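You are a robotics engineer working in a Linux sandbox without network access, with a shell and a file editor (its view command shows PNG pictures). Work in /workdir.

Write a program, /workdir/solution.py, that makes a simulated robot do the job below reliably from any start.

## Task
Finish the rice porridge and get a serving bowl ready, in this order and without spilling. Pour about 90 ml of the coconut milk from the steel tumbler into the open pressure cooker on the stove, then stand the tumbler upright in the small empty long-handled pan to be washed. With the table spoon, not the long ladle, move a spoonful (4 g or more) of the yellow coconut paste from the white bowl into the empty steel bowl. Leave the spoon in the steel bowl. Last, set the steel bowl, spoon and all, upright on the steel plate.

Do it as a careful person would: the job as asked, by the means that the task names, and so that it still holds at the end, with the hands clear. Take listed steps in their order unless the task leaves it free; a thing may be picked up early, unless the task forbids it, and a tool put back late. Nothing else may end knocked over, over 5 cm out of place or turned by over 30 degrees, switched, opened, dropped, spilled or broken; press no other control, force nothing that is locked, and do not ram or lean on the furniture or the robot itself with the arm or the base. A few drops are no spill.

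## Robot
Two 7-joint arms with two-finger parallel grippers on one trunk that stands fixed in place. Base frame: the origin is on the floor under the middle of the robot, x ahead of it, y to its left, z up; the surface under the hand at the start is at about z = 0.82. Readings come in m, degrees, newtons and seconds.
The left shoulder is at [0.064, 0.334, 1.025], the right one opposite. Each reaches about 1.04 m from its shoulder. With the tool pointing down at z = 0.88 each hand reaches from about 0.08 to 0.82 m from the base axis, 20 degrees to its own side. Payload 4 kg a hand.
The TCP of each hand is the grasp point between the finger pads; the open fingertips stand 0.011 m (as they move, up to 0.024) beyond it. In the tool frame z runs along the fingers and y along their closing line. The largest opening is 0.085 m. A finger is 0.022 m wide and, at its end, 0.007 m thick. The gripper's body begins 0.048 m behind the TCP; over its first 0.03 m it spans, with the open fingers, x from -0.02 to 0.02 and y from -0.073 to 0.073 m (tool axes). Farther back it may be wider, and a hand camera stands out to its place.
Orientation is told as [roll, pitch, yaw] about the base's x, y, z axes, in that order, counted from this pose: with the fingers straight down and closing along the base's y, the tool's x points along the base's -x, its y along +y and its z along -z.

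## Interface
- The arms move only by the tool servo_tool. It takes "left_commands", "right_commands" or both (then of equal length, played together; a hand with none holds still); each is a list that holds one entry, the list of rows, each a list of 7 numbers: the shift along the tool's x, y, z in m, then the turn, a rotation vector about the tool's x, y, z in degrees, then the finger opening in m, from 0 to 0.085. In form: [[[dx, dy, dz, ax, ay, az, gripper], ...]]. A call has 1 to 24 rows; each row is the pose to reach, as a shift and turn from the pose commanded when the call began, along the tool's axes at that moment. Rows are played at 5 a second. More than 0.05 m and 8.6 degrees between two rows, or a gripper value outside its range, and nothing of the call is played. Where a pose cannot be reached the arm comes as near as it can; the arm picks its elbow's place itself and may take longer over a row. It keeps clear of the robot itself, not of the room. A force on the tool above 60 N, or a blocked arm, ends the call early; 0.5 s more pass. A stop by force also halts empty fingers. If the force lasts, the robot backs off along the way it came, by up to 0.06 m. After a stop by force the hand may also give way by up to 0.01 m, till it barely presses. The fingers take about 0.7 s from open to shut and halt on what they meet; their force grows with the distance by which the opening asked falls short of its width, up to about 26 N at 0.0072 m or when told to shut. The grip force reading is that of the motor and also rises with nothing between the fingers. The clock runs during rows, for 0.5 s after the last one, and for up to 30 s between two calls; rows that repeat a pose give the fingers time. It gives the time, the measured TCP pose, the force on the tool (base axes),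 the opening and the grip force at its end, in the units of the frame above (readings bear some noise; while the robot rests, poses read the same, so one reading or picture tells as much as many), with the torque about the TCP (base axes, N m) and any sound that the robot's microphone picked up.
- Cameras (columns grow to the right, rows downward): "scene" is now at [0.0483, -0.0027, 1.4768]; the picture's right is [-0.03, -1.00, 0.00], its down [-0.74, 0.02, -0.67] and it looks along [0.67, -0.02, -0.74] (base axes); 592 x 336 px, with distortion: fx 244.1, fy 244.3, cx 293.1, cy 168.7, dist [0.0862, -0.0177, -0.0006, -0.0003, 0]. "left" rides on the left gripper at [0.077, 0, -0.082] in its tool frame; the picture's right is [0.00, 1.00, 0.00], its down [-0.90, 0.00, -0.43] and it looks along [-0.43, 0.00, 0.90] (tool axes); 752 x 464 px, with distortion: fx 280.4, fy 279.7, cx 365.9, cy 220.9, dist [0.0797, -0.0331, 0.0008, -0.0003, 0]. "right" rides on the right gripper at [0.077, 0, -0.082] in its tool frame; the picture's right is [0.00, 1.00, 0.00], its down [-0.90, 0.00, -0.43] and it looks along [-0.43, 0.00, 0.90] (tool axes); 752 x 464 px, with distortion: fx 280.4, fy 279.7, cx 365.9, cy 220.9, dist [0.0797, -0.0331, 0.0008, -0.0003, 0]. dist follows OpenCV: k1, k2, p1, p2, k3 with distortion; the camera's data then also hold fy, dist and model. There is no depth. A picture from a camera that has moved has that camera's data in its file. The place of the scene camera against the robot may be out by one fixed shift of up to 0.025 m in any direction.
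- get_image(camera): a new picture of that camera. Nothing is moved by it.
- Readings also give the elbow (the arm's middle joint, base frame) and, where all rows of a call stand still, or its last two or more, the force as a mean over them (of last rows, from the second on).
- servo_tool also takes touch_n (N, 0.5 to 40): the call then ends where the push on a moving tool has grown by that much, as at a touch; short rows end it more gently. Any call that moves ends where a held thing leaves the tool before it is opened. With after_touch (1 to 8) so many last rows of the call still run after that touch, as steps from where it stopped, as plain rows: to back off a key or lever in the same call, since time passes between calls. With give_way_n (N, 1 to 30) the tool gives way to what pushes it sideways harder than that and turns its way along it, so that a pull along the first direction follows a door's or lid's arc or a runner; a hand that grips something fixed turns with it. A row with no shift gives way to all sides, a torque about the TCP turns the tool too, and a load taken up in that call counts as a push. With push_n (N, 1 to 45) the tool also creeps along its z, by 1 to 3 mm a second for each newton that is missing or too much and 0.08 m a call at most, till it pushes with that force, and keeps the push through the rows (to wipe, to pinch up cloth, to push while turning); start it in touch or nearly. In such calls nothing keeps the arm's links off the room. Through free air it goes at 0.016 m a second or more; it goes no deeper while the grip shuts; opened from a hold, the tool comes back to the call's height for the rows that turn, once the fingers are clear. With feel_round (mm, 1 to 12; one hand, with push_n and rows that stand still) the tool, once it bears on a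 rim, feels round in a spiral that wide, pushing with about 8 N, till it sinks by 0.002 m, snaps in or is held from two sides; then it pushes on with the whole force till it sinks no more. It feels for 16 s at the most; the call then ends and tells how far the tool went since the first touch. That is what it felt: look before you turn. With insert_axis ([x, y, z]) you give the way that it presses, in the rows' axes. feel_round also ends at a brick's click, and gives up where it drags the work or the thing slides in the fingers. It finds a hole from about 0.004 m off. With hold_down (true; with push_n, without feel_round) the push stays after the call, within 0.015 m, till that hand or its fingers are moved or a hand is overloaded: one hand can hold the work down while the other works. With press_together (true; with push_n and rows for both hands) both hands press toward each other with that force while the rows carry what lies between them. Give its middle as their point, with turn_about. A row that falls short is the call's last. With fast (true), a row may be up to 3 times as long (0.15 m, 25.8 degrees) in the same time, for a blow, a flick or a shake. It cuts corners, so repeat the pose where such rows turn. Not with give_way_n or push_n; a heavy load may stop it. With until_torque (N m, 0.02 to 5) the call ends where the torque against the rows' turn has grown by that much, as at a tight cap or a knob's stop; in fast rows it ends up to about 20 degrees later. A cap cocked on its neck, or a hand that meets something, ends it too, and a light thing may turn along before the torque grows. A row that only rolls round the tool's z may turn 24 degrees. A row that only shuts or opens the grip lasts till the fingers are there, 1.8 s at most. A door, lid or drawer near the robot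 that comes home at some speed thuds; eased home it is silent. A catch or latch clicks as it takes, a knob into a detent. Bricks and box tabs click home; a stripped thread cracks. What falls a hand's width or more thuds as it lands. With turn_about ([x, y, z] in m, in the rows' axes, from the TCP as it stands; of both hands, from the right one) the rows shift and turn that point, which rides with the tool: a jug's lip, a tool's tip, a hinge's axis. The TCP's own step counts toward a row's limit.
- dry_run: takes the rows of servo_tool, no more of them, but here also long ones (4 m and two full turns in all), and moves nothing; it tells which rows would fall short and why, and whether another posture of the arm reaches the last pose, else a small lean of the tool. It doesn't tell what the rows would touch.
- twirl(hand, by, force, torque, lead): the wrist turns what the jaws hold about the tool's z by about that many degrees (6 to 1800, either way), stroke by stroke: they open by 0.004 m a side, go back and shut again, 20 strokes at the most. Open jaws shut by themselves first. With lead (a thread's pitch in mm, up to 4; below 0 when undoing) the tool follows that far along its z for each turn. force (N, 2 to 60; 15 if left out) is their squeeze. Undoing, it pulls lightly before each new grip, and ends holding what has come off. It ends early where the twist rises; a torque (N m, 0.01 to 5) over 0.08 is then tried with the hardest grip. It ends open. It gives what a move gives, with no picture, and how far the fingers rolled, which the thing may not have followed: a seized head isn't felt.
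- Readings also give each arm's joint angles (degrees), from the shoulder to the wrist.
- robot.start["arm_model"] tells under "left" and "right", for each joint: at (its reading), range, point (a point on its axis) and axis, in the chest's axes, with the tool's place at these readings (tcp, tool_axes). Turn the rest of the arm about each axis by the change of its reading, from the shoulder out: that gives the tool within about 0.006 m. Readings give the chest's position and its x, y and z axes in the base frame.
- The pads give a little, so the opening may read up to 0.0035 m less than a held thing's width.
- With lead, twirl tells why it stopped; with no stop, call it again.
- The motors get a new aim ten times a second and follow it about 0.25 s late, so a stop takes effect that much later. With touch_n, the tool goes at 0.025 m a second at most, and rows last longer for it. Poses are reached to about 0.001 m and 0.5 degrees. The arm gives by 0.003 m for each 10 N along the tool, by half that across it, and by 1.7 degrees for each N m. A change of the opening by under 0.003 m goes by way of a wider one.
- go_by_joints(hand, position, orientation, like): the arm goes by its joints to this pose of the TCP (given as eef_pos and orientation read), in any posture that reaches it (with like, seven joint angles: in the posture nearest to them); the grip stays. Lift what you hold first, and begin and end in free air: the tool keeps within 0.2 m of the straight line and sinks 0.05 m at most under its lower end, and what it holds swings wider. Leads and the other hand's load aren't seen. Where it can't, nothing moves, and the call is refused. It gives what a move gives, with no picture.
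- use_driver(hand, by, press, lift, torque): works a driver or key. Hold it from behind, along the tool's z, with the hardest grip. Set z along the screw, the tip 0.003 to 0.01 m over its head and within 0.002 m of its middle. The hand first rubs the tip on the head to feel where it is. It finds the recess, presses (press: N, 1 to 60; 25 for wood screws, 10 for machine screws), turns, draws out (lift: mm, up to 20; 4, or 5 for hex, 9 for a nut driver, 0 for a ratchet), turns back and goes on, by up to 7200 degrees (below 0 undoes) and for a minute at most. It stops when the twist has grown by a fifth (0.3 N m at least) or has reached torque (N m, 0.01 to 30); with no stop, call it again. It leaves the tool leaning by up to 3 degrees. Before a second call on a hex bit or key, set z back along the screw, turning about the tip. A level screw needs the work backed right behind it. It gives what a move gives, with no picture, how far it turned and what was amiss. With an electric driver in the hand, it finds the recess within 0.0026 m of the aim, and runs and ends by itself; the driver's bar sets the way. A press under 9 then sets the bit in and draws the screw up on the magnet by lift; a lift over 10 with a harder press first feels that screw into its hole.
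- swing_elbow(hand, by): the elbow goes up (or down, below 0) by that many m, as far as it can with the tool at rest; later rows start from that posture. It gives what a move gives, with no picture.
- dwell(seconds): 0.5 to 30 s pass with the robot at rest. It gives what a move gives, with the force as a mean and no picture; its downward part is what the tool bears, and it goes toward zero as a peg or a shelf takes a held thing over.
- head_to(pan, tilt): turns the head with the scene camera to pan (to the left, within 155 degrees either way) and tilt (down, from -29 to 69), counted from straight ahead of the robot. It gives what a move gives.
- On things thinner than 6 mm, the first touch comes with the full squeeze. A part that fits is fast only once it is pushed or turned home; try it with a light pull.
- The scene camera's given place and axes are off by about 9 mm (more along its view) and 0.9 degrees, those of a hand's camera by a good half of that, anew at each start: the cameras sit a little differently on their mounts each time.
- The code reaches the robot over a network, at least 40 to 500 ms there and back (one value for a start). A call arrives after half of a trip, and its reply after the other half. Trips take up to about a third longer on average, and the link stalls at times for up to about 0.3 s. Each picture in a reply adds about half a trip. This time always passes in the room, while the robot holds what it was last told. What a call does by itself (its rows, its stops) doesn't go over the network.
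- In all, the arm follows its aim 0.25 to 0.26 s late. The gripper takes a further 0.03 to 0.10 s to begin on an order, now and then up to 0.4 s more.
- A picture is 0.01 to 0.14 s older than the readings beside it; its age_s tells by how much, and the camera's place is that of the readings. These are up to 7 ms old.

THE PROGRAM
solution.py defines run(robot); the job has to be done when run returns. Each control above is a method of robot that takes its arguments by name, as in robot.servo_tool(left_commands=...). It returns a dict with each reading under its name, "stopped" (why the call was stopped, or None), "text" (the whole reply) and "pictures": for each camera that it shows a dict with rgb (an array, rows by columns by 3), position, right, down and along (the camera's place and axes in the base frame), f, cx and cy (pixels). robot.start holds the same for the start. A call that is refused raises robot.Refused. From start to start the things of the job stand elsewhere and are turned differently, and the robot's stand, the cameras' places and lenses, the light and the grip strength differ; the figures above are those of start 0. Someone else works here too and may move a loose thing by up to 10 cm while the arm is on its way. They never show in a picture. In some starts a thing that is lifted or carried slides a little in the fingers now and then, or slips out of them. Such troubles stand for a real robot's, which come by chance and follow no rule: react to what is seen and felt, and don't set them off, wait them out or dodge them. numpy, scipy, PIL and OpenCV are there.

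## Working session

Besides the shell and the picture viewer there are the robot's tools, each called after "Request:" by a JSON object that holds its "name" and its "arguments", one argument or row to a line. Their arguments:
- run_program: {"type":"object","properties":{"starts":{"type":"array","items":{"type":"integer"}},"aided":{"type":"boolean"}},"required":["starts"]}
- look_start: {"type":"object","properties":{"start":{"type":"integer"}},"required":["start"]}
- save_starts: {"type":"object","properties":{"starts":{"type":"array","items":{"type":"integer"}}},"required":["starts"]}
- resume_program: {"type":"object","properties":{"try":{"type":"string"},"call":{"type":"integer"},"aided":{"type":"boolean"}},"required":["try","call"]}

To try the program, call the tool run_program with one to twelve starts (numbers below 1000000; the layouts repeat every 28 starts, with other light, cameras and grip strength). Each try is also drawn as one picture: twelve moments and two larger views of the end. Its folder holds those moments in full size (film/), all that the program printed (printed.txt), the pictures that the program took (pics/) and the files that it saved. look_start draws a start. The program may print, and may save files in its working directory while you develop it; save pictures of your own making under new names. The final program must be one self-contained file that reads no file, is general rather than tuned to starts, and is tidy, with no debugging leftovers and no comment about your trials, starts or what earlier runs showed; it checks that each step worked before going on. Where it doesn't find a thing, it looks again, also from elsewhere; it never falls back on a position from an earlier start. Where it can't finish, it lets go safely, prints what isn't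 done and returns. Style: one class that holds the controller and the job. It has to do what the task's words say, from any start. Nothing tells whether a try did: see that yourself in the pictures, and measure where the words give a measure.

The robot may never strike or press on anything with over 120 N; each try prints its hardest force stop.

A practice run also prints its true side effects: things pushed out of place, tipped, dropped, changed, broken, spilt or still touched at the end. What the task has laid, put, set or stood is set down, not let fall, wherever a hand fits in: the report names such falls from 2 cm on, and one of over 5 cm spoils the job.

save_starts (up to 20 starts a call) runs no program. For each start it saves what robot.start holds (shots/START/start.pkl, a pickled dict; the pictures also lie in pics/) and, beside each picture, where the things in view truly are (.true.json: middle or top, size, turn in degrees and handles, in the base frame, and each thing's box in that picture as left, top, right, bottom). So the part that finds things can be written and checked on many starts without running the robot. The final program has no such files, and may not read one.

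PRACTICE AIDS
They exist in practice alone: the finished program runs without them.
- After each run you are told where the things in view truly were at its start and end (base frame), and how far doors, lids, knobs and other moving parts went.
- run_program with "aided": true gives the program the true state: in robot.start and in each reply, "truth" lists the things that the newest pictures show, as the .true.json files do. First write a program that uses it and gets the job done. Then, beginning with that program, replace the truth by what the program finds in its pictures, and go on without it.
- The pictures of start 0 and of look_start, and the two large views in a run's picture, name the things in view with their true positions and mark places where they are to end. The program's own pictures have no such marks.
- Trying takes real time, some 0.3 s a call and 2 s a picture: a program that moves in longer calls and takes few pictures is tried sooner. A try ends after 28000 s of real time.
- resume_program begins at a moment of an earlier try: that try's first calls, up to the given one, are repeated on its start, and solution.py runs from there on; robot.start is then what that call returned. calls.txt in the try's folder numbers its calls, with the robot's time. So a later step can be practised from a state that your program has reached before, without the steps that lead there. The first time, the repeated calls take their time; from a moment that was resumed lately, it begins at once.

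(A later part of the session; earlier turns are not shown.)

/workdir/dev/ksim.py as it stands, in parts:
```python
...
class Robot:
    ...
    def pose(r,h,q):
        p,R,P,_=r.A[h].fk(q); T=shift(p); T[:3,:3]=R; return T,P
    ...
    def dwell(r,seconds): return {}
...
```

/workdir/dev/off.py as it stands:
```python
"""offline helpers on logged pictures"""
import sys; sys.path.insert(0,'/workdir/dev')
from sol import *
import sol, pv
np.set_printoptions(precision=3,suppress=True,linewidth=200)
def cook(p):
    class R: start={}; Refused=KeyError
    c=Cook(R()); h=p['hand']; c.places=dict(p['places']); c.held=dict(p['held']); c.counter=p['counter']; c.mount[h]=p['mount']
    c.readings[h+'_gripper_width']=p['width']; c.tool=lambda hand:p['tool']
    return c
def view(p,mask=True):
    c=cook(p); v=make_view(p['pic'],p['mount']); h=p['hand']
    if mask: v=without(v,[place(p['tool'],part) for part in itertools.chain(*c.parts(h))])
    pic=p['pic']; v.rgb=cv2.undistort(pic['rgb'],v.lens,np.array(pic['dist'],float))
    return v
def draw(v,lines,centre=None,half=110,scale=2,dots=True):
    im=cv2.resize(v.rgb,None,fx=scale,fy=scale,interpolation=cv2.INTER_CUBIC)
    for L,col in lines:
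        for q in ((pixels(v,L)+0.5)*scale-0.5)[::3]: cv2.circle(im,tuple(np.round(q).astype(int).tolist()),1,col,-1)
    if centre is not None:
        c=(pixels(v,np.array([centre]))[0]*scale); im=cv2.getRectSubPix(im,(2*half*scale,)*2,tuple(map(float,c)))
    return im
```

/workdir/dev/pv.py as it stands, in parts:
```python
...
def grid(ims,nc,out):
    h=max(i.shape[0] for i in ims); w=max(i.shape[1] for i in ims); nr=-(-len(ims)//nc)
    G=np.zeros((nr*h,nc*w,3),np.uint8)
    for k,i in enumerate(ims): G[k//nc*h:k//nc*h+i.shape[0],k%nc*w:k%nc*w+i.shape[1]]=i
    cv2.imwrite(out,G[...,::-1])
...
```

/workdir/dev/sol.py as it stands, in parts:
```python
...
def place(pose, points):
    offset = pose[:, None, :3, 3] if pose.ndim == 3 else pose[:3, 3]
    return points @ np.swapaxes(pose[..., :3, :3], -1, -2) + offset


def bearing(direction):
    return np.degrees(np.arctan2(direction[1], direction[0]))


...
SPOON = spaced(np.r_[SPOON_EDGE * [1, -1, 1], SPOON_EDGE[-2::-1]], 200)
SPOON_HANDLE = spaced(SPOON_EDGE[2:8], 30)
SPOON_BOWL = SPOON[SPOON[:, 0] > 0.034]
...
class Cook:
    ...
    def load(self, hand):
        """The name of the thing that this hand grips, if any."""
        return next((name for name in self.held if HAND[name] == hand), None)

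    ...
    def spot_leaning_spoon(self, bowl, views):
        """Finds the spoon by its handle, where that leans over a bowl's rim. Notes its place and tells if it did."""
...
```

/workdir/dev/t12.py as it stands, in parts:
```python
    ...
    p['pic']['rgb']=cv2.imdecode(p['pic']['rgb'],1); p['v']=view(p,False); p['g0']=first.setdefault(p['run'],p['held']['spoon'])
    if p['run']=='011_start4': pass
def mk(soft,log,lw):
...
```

Request:
{"name": "run_program", "arguments": {
  "starts": [16,2,9,5],
  "aided": true
}}

```text
start 16: the program ran to its end; ended at 179 s after 83 calls; force stops 0; side effects: none; picture: runs/016_start16/film.png
truly, at the start (base frame, m): tumbler of coconut milk middle [0.629, -0.083, 0.866], turned -116.0 degrees; pressure cooker middle [0.893, -0.042, 1.003], turned -90.0 degrees; milk pan middle [0.619, -0.522, 0.869], turned -125.0 degrees; spoon middle [0.387, 0.114, 0.829], turned 86.0 degrees; white bowl of coconut paste middle [0.59, 0.05, 0.85], turned -90.0 degrees; steel bowl middle [0.52, 0.442, 0.845], turned 166.0 degrees; steel plate top [0.403, -0.158, 0.821], turned 89.0 degrees; steel plate middle [0.403, -0.158, 0.83], turned 89.0 degrees
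truly, at the end (base frame, m): tumbler of coconut milk middle [0.629, -0.083, 0.866], turned -116.0 degrees; pressure cooker middle [0.893, -0.042, 1.003], turned -90.0 degrees; milk pan middle [0.619, -0.522, 0.869], turned -125.0 degrees; spoon middle [0.539, 0.071, 0.874], turned -11.0 degrees; white bowl of coconut paste middle [0.59, 0.05, 0.85], turned -90.0 degrees; steel bowl middle [0.52, 0.442, 0.845], turned 166.0 degrees; steel plate top [0.403, -0.158, 0.821], turned 89.0 degrees; ladle middle [0.418, -0.727, 0.825], turned -89.0 degrees; top left drawer unit drawer middle [0.564, 0.687, 0.708], slid to 0.0 (shut 0.0, open 0.475); onion middle [0.53, -0.98, 0.859], turned -90.0 degrees; right burner knob middle [0.766, -0.391, 0.873], turned to 0.0 degrees (shut 0.0, open 180.0)
truly, parts that move: top left drawer unit drawer slides from 0 (shut) to 475 (open) mm: 0 at the start, 0 to 0 on the way, 0 at the end; right burner knob turns from 0 (shut) to 180 (open) degrees: 0 at the start, 0 to 0 on the way, 0 at the end; lighter button slides from 0 (shut) to 14 (open) mm: -0 at the start, -0 to -0 on the way, -0 at the end; left burner knob turns from 0 (shut) to 180 (open) degrees: 0 at the start, 0 to 0 on the way, 0 at the end; left pot cupboard door turns from 0 (shut) to 108 (open) degrees: 0 at the start, 0 to 0 on the way, 0 at the end; right pot cupboard door turns from 0 (shut) to 108 (open) degrees: 0 at the start, 0 to 0 on the way, 0 at the end
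Trouble: the spoon is not to be seen.

start 2: the program crashed; ended at 132 s after 45 calls; force stops 0; side effects: none; picture: runs/016_start2/film.png
truly, at the start (base frame, m): tumbler of coconut milk middle [0.593, -0.064, 0.866], turned 6.0 degrees; pressure cooker middle [0.893, 0.008, 1.003], turned -90.0 degrees; milk pan middle [0.637, -0.355, 0.869], turned -90.0 degrees; spoon middle [0.411, 0.099, 0.829], turned -79.0 degrees; white bowl of coconut paste middle [0.561, 0.056, 0.85], turned 90.0 degrees; steel bowl middle [0.592, 0.439, 0.845], turned 35.0 degrees; steel plate top [0.435, -0.199, 0.821], turned 89.0 degrees; steel plate middle [0.435, -0.199, 0.83], turned 89.0 degrees; right burner knob middle [0.766, -0.341, 0.873], turned to 0.0 degrees (shut 0.0, open 180.0); lighter button middle [0.817, -0.182, 0.916], slid to -0.0 (shut 0.0, open 0.014); ladle middle [0.418, -0.677, 0.825], turned -89.0 degrees
truly, at the end (base frame, m): tumbler of coconut milk middle [0.593, -0.064, 0.866], turned 6.0 degrees; pressure cooker middle [0.893, 0.008, 1.003], turned -90.0 degrees; milk pan middle [0.637, -0.355, 0.869], turned -90.0 degrees; spoon middle [0.453, 0.135, 0.829], turned -74.0 degrees; white bowl of coconut paste middle [0.561, 0.056, 0.85], turned 90.0 degrees; steel bowl middle [0.592, 0.439, 0.845], turned 35.0 degrees; steel plate top [0.435, -0.199, 0.821], turned 89.0 degrees; left burner knob middle [0.766, -0.03, 0.873], turned to 0.0 degrees (shut 0.0, open 180.0); ladle middle [0.418, -0.677, 0.825], turned -89.0 degrees; pressure weight middle [0.835, 0.215, 0.837], turned -90.0 degrees; steel plate middle [0.435, -0.199, 0.83], turned 89.0 degrees; onion middle [0.53, -0.93, 0.859], turned -90.0 degrees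; lighter button middle [0.817, -0.182, 0.916], slid to -0.0 (shut 0.0, open 0.014); left pan support middle [0.944, 0.0, 0.919], turned -90.0 degrees; garlic bulb middle [0.56, -1.0, 0.846], turned -50.0 degrees
truly, parts that move: right burner knob turns from 0 (shut) to 180 (open) degrees: 0 at the start, 0 to 0 on the way, 0 at the end; lighter button slides from 0 (shut) to 14 (open) mm: -0 at the start, -0 to -0 on the way, -0 at the end; top left drawer unit drawer slides from 0 (shut) to 475 (open) mm: 0 at the start, 0 to 0 on the way, 0 at the end; left burner knob turns from 0 (shut) to 180 (open) degrees: 0 at the start, 0 to 0 on the way, 0 at the end; left pot cupboard door turns from 0 (shut) to 108 (open) degrees: 0 at the start, 0 to 0 on the way, 0 at the end; right pot cupboard door turns from 0 (shut) to 108 (open) degrees: 0 at the start, 0 to 0 on the way, 0 at the end
Traceback (most recent call last):
  File "solution.py", line 1042, in run
    path=c.approach(h,'white bowl',[turn(Z,a)@[spoon_at(rng.uniform(0.03,0.06),0.1,0)] for a in HEADINGS])
  File "solution.py", line 525, in approach
    plan = self.set_out(hand, name, plans)
  File "solution.py", line 517, in set_out
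    return np.array(plans[self.travel(hand, paths, ignore=None if name == "cooker" else name, ranked=name == "spoon")])
                          ~~~~~~~~~~~^^^^^^^^^^^^^^^^^^^^^^^^^^^^^^^^^^^^^^^^^^^^^^^^^^^^^^^^^^^^^^^^^^^^^^^^^^^^^^^^
  File "solution.py", line 1016, in travel
    try: k=super().travel(hand,paths,ignore,ranked)
           ~~~~~~~~~~~~~~^^^^^^^^^^^^^^^^^^^^^^^^^^
  File "solution.py", line 509, in travel
    self.move(hand, *way[1:])
    ~~~~~~~~~^^^^^^^^^^^^^^^^
  File "solution.py", line 1015, in <lambda>
    s.move=lambda h,*g,**k:(W.extend(g),_log('%.0f'%s.readings['time'],'go way near %.1f'%s.nearness(hand,[st,*g],None)),mv(h,*g,**k))
                                                                                                                         ~~^^^^^^^^^^
  File "solution.py", line 417, in move
    self.check_grip(hand)
    ~~~~~~~~~~~~~~~^^^^^^
  File "solution.py", line 431, in check_grip
    raise RuntimeError(f"the {name} has slipped out of the fingers")
RuntimeError: the spoon has slipped out of the fingers

start 9: the program ran to its end; ended at 182 s after 82 calls; force stops 0; side effects: none; picture: runs/016_start9/film.png
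truly, at the start (base frame, m): tumbler of coconut milk middle [0.512, -0.047, 0.866], turned -5.0 degrees; pressure cooker middle [0.843, 0.058, 1.003], turned -90.0 degrees; milk pan middle [0.587, -0.305, 0.869], turned -90.0 degrees; spoon middle [0.386, 0.061, 0.829], turned 106.0 degrees; white bowl of coconut paste middle [0.472, 0.26, 0.85], turned 117.0 degrees; steel bowl middle [0.464, 0.491, 0.845], turned -127.0 degrees; steel plate top [0.382, -0.284, 0.821], turned -97.0 degrees; steel plate middle [0.382, -0.284, 0.83], turned -97.0 degrees; ladle middle [0.368, -0.627, 0.825], turned -89.0 degrees; right burner knob middle [0.716, -0.291, 0.873], turned to 0.0 degrees (shut 0.0, open 180.0)
truly, at the end (base frame, m): tumbler of coconut milk middle [0.512, -0.047, 0.866], turned -5.0 degrees; pressure cooker middle [0.843, 0.058, 1.003], turned -90.0 degrees; milk pan middle [0.587, -0.305, 0.869], turned -90.0 degrees; spoon middle [0.476, 0.205, 0.874], turned 84.0 degrees; white bowl of coconut paste middle [0.472, 0.26, 0.85], turned 117.0 degrees; steel bowl middle [0.464, 0.491, 0.845], turned -127.0 degrees; steel plate top [0.382, -0.284, 0.821], turned -97.0 degrees; ladle middle [0.368, -0.627, 0.825], turned -89.0 degrees; onion middle [0.48, -0.88, 0.859], turned -90.0 degrees; garlic bulb middle [0.51, -0.95, 0.846], turned -50.0 degrees; ginger root middle [0.41, -0.94, 0.834], turned -10.0 degrees; top left drawer unit drawer middle [0.514, 0.787, 0.708], slid to 0.0 (shut 0.0, open 0.475)
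truly, parts that move: right burner knob turns from 0 (shut) to 180 (open) degrees: 0 at the start, 0 to 0 on the way, 0 at the end; top left drawer unit drawer slides from 0 (shut) to 475 (open) mm: 0 at the start, 0 to 0 on the way, 0 at the end; left burner knob turns from 0 (shut) to 180 (open) degrees: 0 at the start, 0 to 0 on the way, 0 at the end; lighter button slides from 0 (shut) to 14 (open) mm: -0 at the start, -0 to -0 on the way, -0 at the end; right pot cupboard door turns from 0 (shut) to 108 (open) degrees: 0 at the start, 0 to 0 on the way, 0 at the end
Trouble: the spoon is not to be seen.

start 5: the program ran to its end; ended at 218 s after 100 calls; force stops 0; side effects: none; picture: runs/016_start5/film.png
truly, at the start (base frame, m): tumbler of coconut milk middle [0.703, -0.044, 0.866], turned 103.0 degrees; pressure cooker middle [0.893, 0.008, 1.003], turned -90.0 degrees; milk pan middle [0.625, -0.553, 0.869], turned -73.0 degrees; spoon middle [0.398, 0.228, 0.829], turned 110.0 degrees; white bowl of coconut paste middle [0.591, 0.112, 0.85], turned 3.0 degrees; steel bowl middle [0.555, 0.305, 0.845], turned -175.0 degrees; steel plate top [0.517, -0.1, 0.821], turned 75.0 degrees; steel plate middle [0.517, -0.1, 0.83], turned 75.0 degrees; ladle middle [0.418, -0.677, 0.825], turned -89.0 degrees
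truly, at the end (base frame, m): tumbler of coconut milk middle [0.703, -0.044, 0.866], turned 103.0 degrees; pressure cooker middle [0.893, 0.008, 1.003], turned -90.0 degrees; milk pan middle [0.625, -0.553, 0.869], turned -73.0 degrees; spoon middle [0.552, 0.152, 0.874], turned -51.0 degrees; white bowl of coconut paste middle [0.591, 0.112, 0.85], turned 3.0 degrees; steel bowl middle [0.555, 0.305, 0.845], turned -175.0 degrees; steel plate top [0.517, -0.1, 0.821], turned 75.0 degrees; ladle middle [0.418, -0.677, 0.825], turned -89.0 degrees; onion middle [0.53, -0.93, 0.859], turned -90.0 degrees; top left drawer unit drawer middle [0.564, 0.737, 0.708], slid to 0.0 (shut 0.0, open 0.475); garlic bulb middle [0.56, -1.0, 0.846], turned -50.0 degrees
truly, parts that move: top left drawer unit drawer slides from 0 (shut) to 475 (open) mm: 0 at the start, 0 to 0 on the way, 0 at the end; left burner knob turns from 0 (shut) to 180 (open) degrees: 0 at the start, 0 to 0 on the way, 0 at the end; right burner knob turns from 0 (shut) to 180 (open) degrees: 0 at the start, 0 to 0 on the way, 0 at the end; lighter button slides from 0 (shut) to 14 (open) mm: -0 at the start, -0 to -0 on the way, -0 at the end; left pot cupboard door turns from 0 (shut) to 108 (open) degrees: 0 at the start, 0 to 0 on the way, 0 at the end
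Trouble: the spoon is not to be seen.
```

```bash
cd /workdir && sed -n 108,116p runs/015_start16/calls.txt | cut -c1-200; cat > solution.py <<'E'
def run(robot):
    for k in range(10):
        r=robot.dwell(seconds=2)
        t=[t for t in robot.get_image(camera='left')['truth'] if t['name']=='spoon']
        print(r['time'],r['left_gripper_width'],t and (t[0]['centre'],t[0]['yaw'],t[0]['tilt']))
E
```

```text
108 227.5 s servo_tool
109 229.3 s servo_tool
110 230.5 s dwell
111 230.6 s get_image
112 232.3 s dry_run
113 235.7 s servo_tool
114 239.1 s servo_tool
115 240.2 s servo_tool
116 241.6 s servo_tool
```

Request:
{"name": "resume_program", "arguments": {
  "try": "015_start16",
  "call": 111,
  "aided": true
}}

```text
start 16: the program ran to its end; ended at 253 s after 20 calls; force stops 0; side effects: paste spoon is still touched; picture: runs/017_start16/film.png
truly, at the start (base frame, m): tumbler of coconut milk middle [0.629, -0.083, 0.866], turned -116.0 degrees; pressure cooker middle [0.893, -0.042, 1.003], turned -90.0 degrees; milk pan middle [0.619, -0.522, 0.869], turned -125.0 degrees; spoon middle [0.387, 0.114, 0.829], turned 86.0 degrees; white bowl of coconut paste middle [0.59, 0.05, 0.85], turned -90.0 degrees; steel bowl middle [0.52, 0.442, 0.845], turned 166.0 degrees; steel plate top [0.403, -0.158, 0.821], turned 89.0 degrees; steel plate middle [0.403, -0.158, 0.83], turned 89.0 degrees
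truly, at the end (base frame, m): tumbler of coconut milk middle [0.667, -0.46, 0.871], turned 78.0 degrees; pressure cooker middle [0.893, -0.042, 1.003], turned -90.0 degrees; milk pan middle [0.619, -0.522, 0.869], turned -125.0 degrees; spoon middle [0.399, 0.11, 0.868], turned 85.0 degrees; white bowl of coconut paste middle [0.59, 0.05, 0.85], turned -90.0 degrees; steel bowl middle [0.52, 0.442, 0.845], turned 166.0 degrees; steel plate top [0.403, -0.158, 0.821], turned 89.0 degrees; steel plate middle [0.403, -0.158, 0.83], turned 89.0 degrees; ladle middle [0.418, -0.727, 0.825], turned -89.0 degrees; left burner knob middle [0.766, -0.08, 0.873], turned to 0.0 degrees (shut 0.0, open 180.0); onion middle [0.53, -0.98, 0.859], turned -90.0 degrees; right burner knob middle [0.766, -0.391, 0.873], turned to 0.0 degrees (shut 0.0, open 180.0); left pot cupboard door middle [0.364, 0.218, 0.47], turned to 0.0 degrees (shut 0.0, open 108.0); right pot cupboard door middle [0.364, -0.091, 0.47], turned to 0.0 degrees (shut 0.0, open 108.0)
truly, parts that move: top left drawer unit drawer slides from 0 (shut) to 475 (open) mm: 0 at the start, 0 to 0 on the way, 0 at the end; right burner knob turns from 0 (shut) to 180 (open) degrees: 0 at the start, 0 to 0 on the way, 0 at the end; lighter button slides from 0 (shut) to 14 (open) mm: -0 at the start, -0 to -0 on the way, -0 at the end; left burner knob turns from 0 (shut) to 180 (open) degrees: 0 at the start, 0 to 0 on the way, 0 at the end; left pot cupboard door turns from 0 (shut) to 108 (open) degrees: 0 at the start, 0 to 0 on the way, 0 at the end; right pot cupboard door turns from 0 (shut) to 108 (open) degrees: 0 at the start, 0 to 0 on the way, 0 at the end
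228.4 0.0098 ([0.399, 0.11, 0.868], 85.0, 13)
231.2 0.0098 ([0.399, 0.11, 0.868], 85.0, 13)
233.9 0.0098 ([0.399, 0.11, 0.868], 85.0, 13)
236.7 0.0098 ([0.399, 0.11, 0.868], 85.0, 13)
239.4 0.0098 ([0.399, 0.11, 0.868], 85.0, 13)
242.1 0.0098 ([0.399, 0.11, 0.868], 85.0, 13)
244.8 0.0098 ([0.399, 0.11, 0.868], 85.0, 13)
247.6 0.0098 ([0.399, 0.11, 0.868], 85.0, 13)
250.3 0.0098 ([0.399, 0.11, 0.868], 85.0, 13)
253.0 0.0098 ([0.399, 0.11, 0.868], 85.0, 13)
```

```bash
cd /workdir && wc -l dev/sol.py solution.py && grep -n "def spot_l" dev/sol.py && cat > dev/t18.py <<'E'
from off import *
import time
ims=[]
for run in ('016_start16','016_start9','016_start5'):
    P=pv.load(run)
    K=[k for k,p in enumerate(P) if 'look_for' in p['where'] and p['where'][-2]=='look' and not p['held']]
    print(run,K,[P[k]['where'][-4:] for k in K[:1]])
    K=K[-8:-4] if len(K)>=8 else K
    for n in (2,4):
        V=[view(P[k]) for k in K[:n]]; c=cook(P[K[0]]); t=time.time()
        ok=c.spot_leaning_spoon('white bowl',V); pose=c.seen[2]; T=P[K[0]]['T']['spoon']
        print(n,ok,'%.2f'%c.seen[1],'err',(place(pose,0.009*Z)-T[0])*1000,'yaw %.0f/%.0f slope %.0f/%.0f'%(bearing(pose[:3,0]),T[1],np.degrees(-np.arcsin(pose[2,0])),T[2]),'%.1fs'%(time.time()-t))
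        if n==2: ims+=[draw(v,[(place(pose,SPOON),(255,0,0))],centre=pose[:3,3],half=100,scale=2) for v in V]
pv.grid(ims,3,'out/a.png')
E
python3 dev/t18.py
```

```text
  961 dev/sol.py
    5 solution.py
  966 total
610:    def spot_leaning_spoon(self, bowl, views):
625:    def spot_laid_spoon(self, views):
016_start16 [13, 14, 15, 16, 17, 18, 19, 20] [['<lambda>', 'look_for', 'look', 'photo']]
2 True 0.47 err [-0.867 -0.198 -1.223] yaw -11/-11 slope 30/30 2.4s
4 True 0.47 err [-1.303 -0.048 -0.9  ] yaw -11/-11 slope 31/30 3.5s
016_start9 [13, 14, 15, 16, 17, 18, 19, 20] [['<lambda>', 'look_for', 'look', 'photo']]
2 True 0.39 err [ 0.432 -2.532 -0.391] yaw 84/84 slope 30/31 2.2s
4 True 0.42 err [ 0.551 -4.152 -1.494] yaw 84/84 slope 32/31 3.7s
016_start5 [11, 12, 18, 19, 20, 21, 22, 23, 24, 25] [['approach', 'look_for', 'look', 'photo']]
2 True 0.42 err [-0.095 -1.126 -1.82 ] yaw -51/-51 slope 31/31 2.3s
4 True 0.45 err [ 0.245 -0.93  -1.5  ] yaw -51/-51 slope 30/31 4.1s
```

View /workdir/out/a.png

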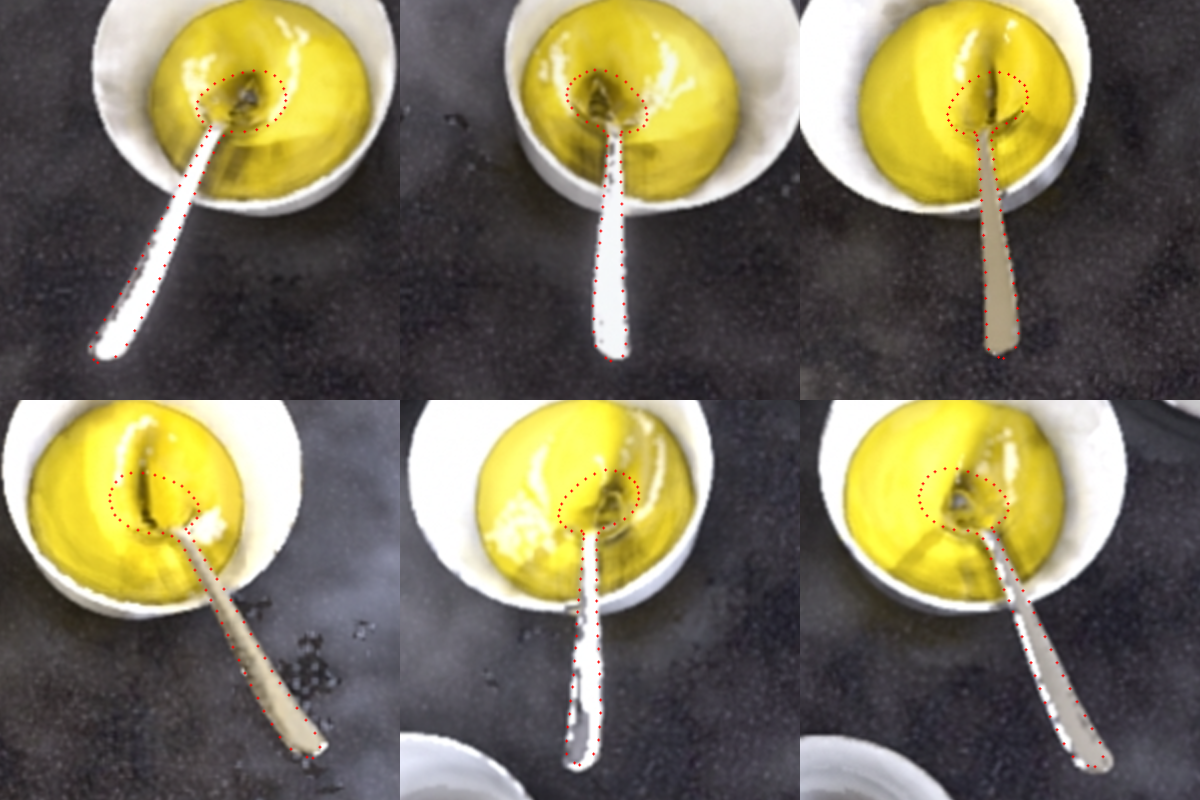

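```bash
cd /workdir && cat > dev/t19.py <<'E'
from off import *
import glob
for f in sorted(glob.glob('/workdir/runs/01[45]_*/pics.pkl'))[int(sys.argv[1])::2]:
    run=f.split('/')[-2]; P=pv.load(run); out=[run]
    def test(K,bowl,at=None):
        c=cook(P[K[-1] if at is None else at]); V=[]
        for k in K:
            P[k]['mount']=[p for p in P if p['hand']==P[k]['hand']][-1]['mount']; V.append(view(P[k]))
        c.spot_leaning_spoon(bowl,V); pose=c.seen[2]; T=P[K[-1]]['T'].get('spoon')
        return c.seen[1],norm(place(pose,0.009*Z)-T[0])*1000 if T else 0
    K=[k for k,p in enumerate(P) if p['where'][-3]=='leave_spoon']
    if K: out.append('laid %.2f err %.0f'%test(K,'steel bowl'))
    K=[k for k,p in enumerate(P) if p['where'][-3]=='stand_on' and p['hand']=='left']
    if K: out.append('plate %.2f err %.0f'%test(K,'steel bowl'))
    out.append('none: '+' '.join('%.2f'%test(K,b,9)[0] for b in('steel bowl','white bowl') for K in([0,3],[0,1])))
    print(*out,flush=True)
E
OMP_NUM_THREADS=1 python3 dev/t19.py 0 > out/x0.txt & OMP_NUM_THREADS=1 python3 dev/t19.py 1 > out/x1.txt; wait; cat out/x0.txt out/x1.txt
```

```text
014_start12 laid 0.21 err 4 plate 0.37 err 1 none: 0.02 -0.00 0.12 0.15
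014_start15 laid 0.30 err 5 plate 0.36 err 6 none: 0.03 0.09 0.06 0.05
014_start8 laid 0.37 err 2 plate 0.22 err 2 none: 0.05 0.05 0.03 0.11
015_start16 none: 0.01 -0.02 0.05 0.02
015_start18 laid 0.31 err 4 plate 0.36 err 4 none: 0.05 0.05 0.06 0.04
015_start28 laid 0.32 err 2 plate 0.29 err 3 none: 0.00 0.04 0.05 0.05
015_start30 laid 0.35 err 5 plate 0.33 err 3 none: 0.02 0.08 0.07 0.10
015_start32 laid 0.33 err 2 plate 0.26 err 5 none: 0.00 0.17 0.11 0.06
015_start34 laid 0.36 err 3 plate 0.44 err 3 none: 0.01 0.08 0.15 0.11
014_start14 laid 0.23 err 2 plate 0.31 err 6 none: 0.06 0.04 0.05 0.01
014_start4 laid 0.31 err 3 plate 0.37 err 5 none: 0.06 0.05 0.13 0.02
014_start9 laid 0.36 err 6 plate 0.44 err 2 none: 0.05 0.03 0.06 0.04
015_start17 laid 0.31 err 2 plate 0.35 err 5 none: 0.03 0.03 0.06 0.02
015_start19 laid 0.29 err 6 plate 0.26 err 5 none: 0.07 0.03 0.06 0.05
015_start29 laid 0.33 err 4 plate 0.31 err 1 none: 0.09 0.09 0.03 0.04
015_start31 laid 0.37 err 3 plate 0.43 err 5 none: 0.05 0.07 0.10 0.06
015_start33 laid 0.17 err 5 plate 0.19 err 5 none: 0.04 0.02 0.06 0.10
015_start35 laid 0.34 err 3 plate 0.34 err 5 none: 0.05 0.03 0.16 0.14
```

```bash
cd /workdir && sed -i 's/^SPOON_HANDLE = spaced(SPOON_EDGE\[2:8\], 30)/SPOON_HANDLE = spaced(SPOON_EDGE[2:6], 24)/' dev/sol.py && (OMP_NUM_THREADS=1 python3 dev/t19.py 0 > out/x0.txt & OMP_NUM_THREADS=1 python3 dev/t19.py 1 > out/x1.txt; wait); cat out/x0.txt out/x1.txt; python3 dev/t18.py | grep err
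```

```text
014_start12 laid 0.20 err 4 plate 0.32 err 1 none: 0.08 0.07 0.19 0.22
014_start15 laid 0.38 err 4 plate 0.34 err 3 none: -0.03 0.06 0.06 0.06
014_start8 laid 0.40 err 2 plate 0.31 err 2 none: 0.07 -0.00 0.03 0.05
015_start16 none: 0.09 0.04 0.14 0.19
015_start18 laid 0.43 err 2 plate 0.28 err 4 none: 0.01 0.07 0.06 0.08
015_start28 laid 0.37 err 2 plate 0.24 err 5 none: 0.04 0.03 0.04 0.09
015_start30 laid 0.36 err 6 plate 0.36 err 5 none: 0.11 0.02 0.22 0.13
015_start32 laid 0.34 err 2 plate 0.22 err 5 none: 0.08 0.05 0.11 0.09
015_start34 laid 0.35 err 3 plate 0.37 err 3 none: 0.05 0.04 0.04 0.07
014_start14 laid 0.24 err 2 plate 0.32 err 5 none: 0.03 0.04 0.05 0.04
014_start4 laid 0.32 err 4 plate 0.27 err 7 none: 0.07 0.08 0.14 0.11
014_start9 laid 0.42 err 6 plate 0.29 err 4 none: 0.00 0.08 0.06 0.00
015_start17 laid 0.39 err 6 plate 0.36 err 3 none: 0.05 0.04 0.07 0.07
015_start19 laid 0.39 err 2 plate 0.30 err 4 none: 0.03 0.08 0.11 0.03
015_start29 laid 0.41 err 3 plate 0.34 err 2 none: 0.11 0.01 0.05 0.07
015_start31 laid 0.46 err 2 plate 0.36 err 4 none: 0.03 0.07 0.13 0.11
015_start33 laid 0.21 err 5 plate 0.24 err 5 none: 0.06 0.06 0.21 0.26
015_start35 laid 0.23 err 2 plate 0.32 err 5 none: 0.06 0.03 0.05 0.05
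2 True 0.50 err [ 0.452 -0.341 -2.165] yaw -11/-11 slope 31/30 2.3s
4 True 0.52 err [-1.082  0.174 -1.575] yaw -11/-11 slope 31/30 4.2s
2 True 0.47 err [-0.385 -4.884 -1.706] yaw 85/84 slope 33/31 2.1s
4 True 0.49 err [ 0.551 -4.152 -1.494] yaw 84/84 slope 32/31 4.5s
2 True 0.44 err [ 0.73  -2.166 -2.839] yaw -52/-51 slope 32/31 2.2s
4 True 0.47 err [-1.503  1.188 -0.783] yaw -51/-51 slope 31/31 4.6s
```

```bash
cd /workdir && python3 - <<'E'
import sys; sys.path.insert(0,'dev')
import pickle
for run,K in (('015_start16',range(17,23)),('015_start35',range(21,28)),('011_start4',range(16,22))):
    P=pickle.load(open(f'runs/{run}/pics.pkl','rb'))
    print(run,[(k,P[k]['T']['spoon'][2],round(float(P[k]['T']['spoon'][0][2]),3)) for k in K])
E
cat > dev/t20.py <<'E'
from off import *
ims=[]
for run,K in (('015_start16',(18,21,22)),('015_start35',(22,25,26)),('011_start4',(17,19,20))):
    P=pv.load(run)
    for k in K:
        v=view(P[k],False); t=P[k]['T']['spoon']
        im=draw(v,[],centre=t[0],half=110,scale=2)[:,70:370].copy(); cv2.putText(im,'%s %d t%d'%(run[9:],k,t[2]),(4,20),0,0.6,(255,255,0),2); ims.append(im)
pv.grid(ims,3,'out/a.png')
E
python3 dev/t20.py
```

```text
015_start16 [(17, 0, 0.829), (18, 0, 0.829), (19, 0, 0.868), (20, 17, 0.829), (21, 17, 0.829), (22, 4, 0.868)]
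015_start35 [(21, 0, 0.829), (22, 0, 0.829), (23, 4, 0.829), (24, 4, 0.829), (25, 4, 0.829), (26, 2, 0.869), (27, 2, 0.925)]
011_start4 [(16, 0, 0.829), (17, 0, 0.829), (18, 14, 0.829), (19, 14, 0.829), (20, 13, 0.919), (21, 17, 0.918)]
```

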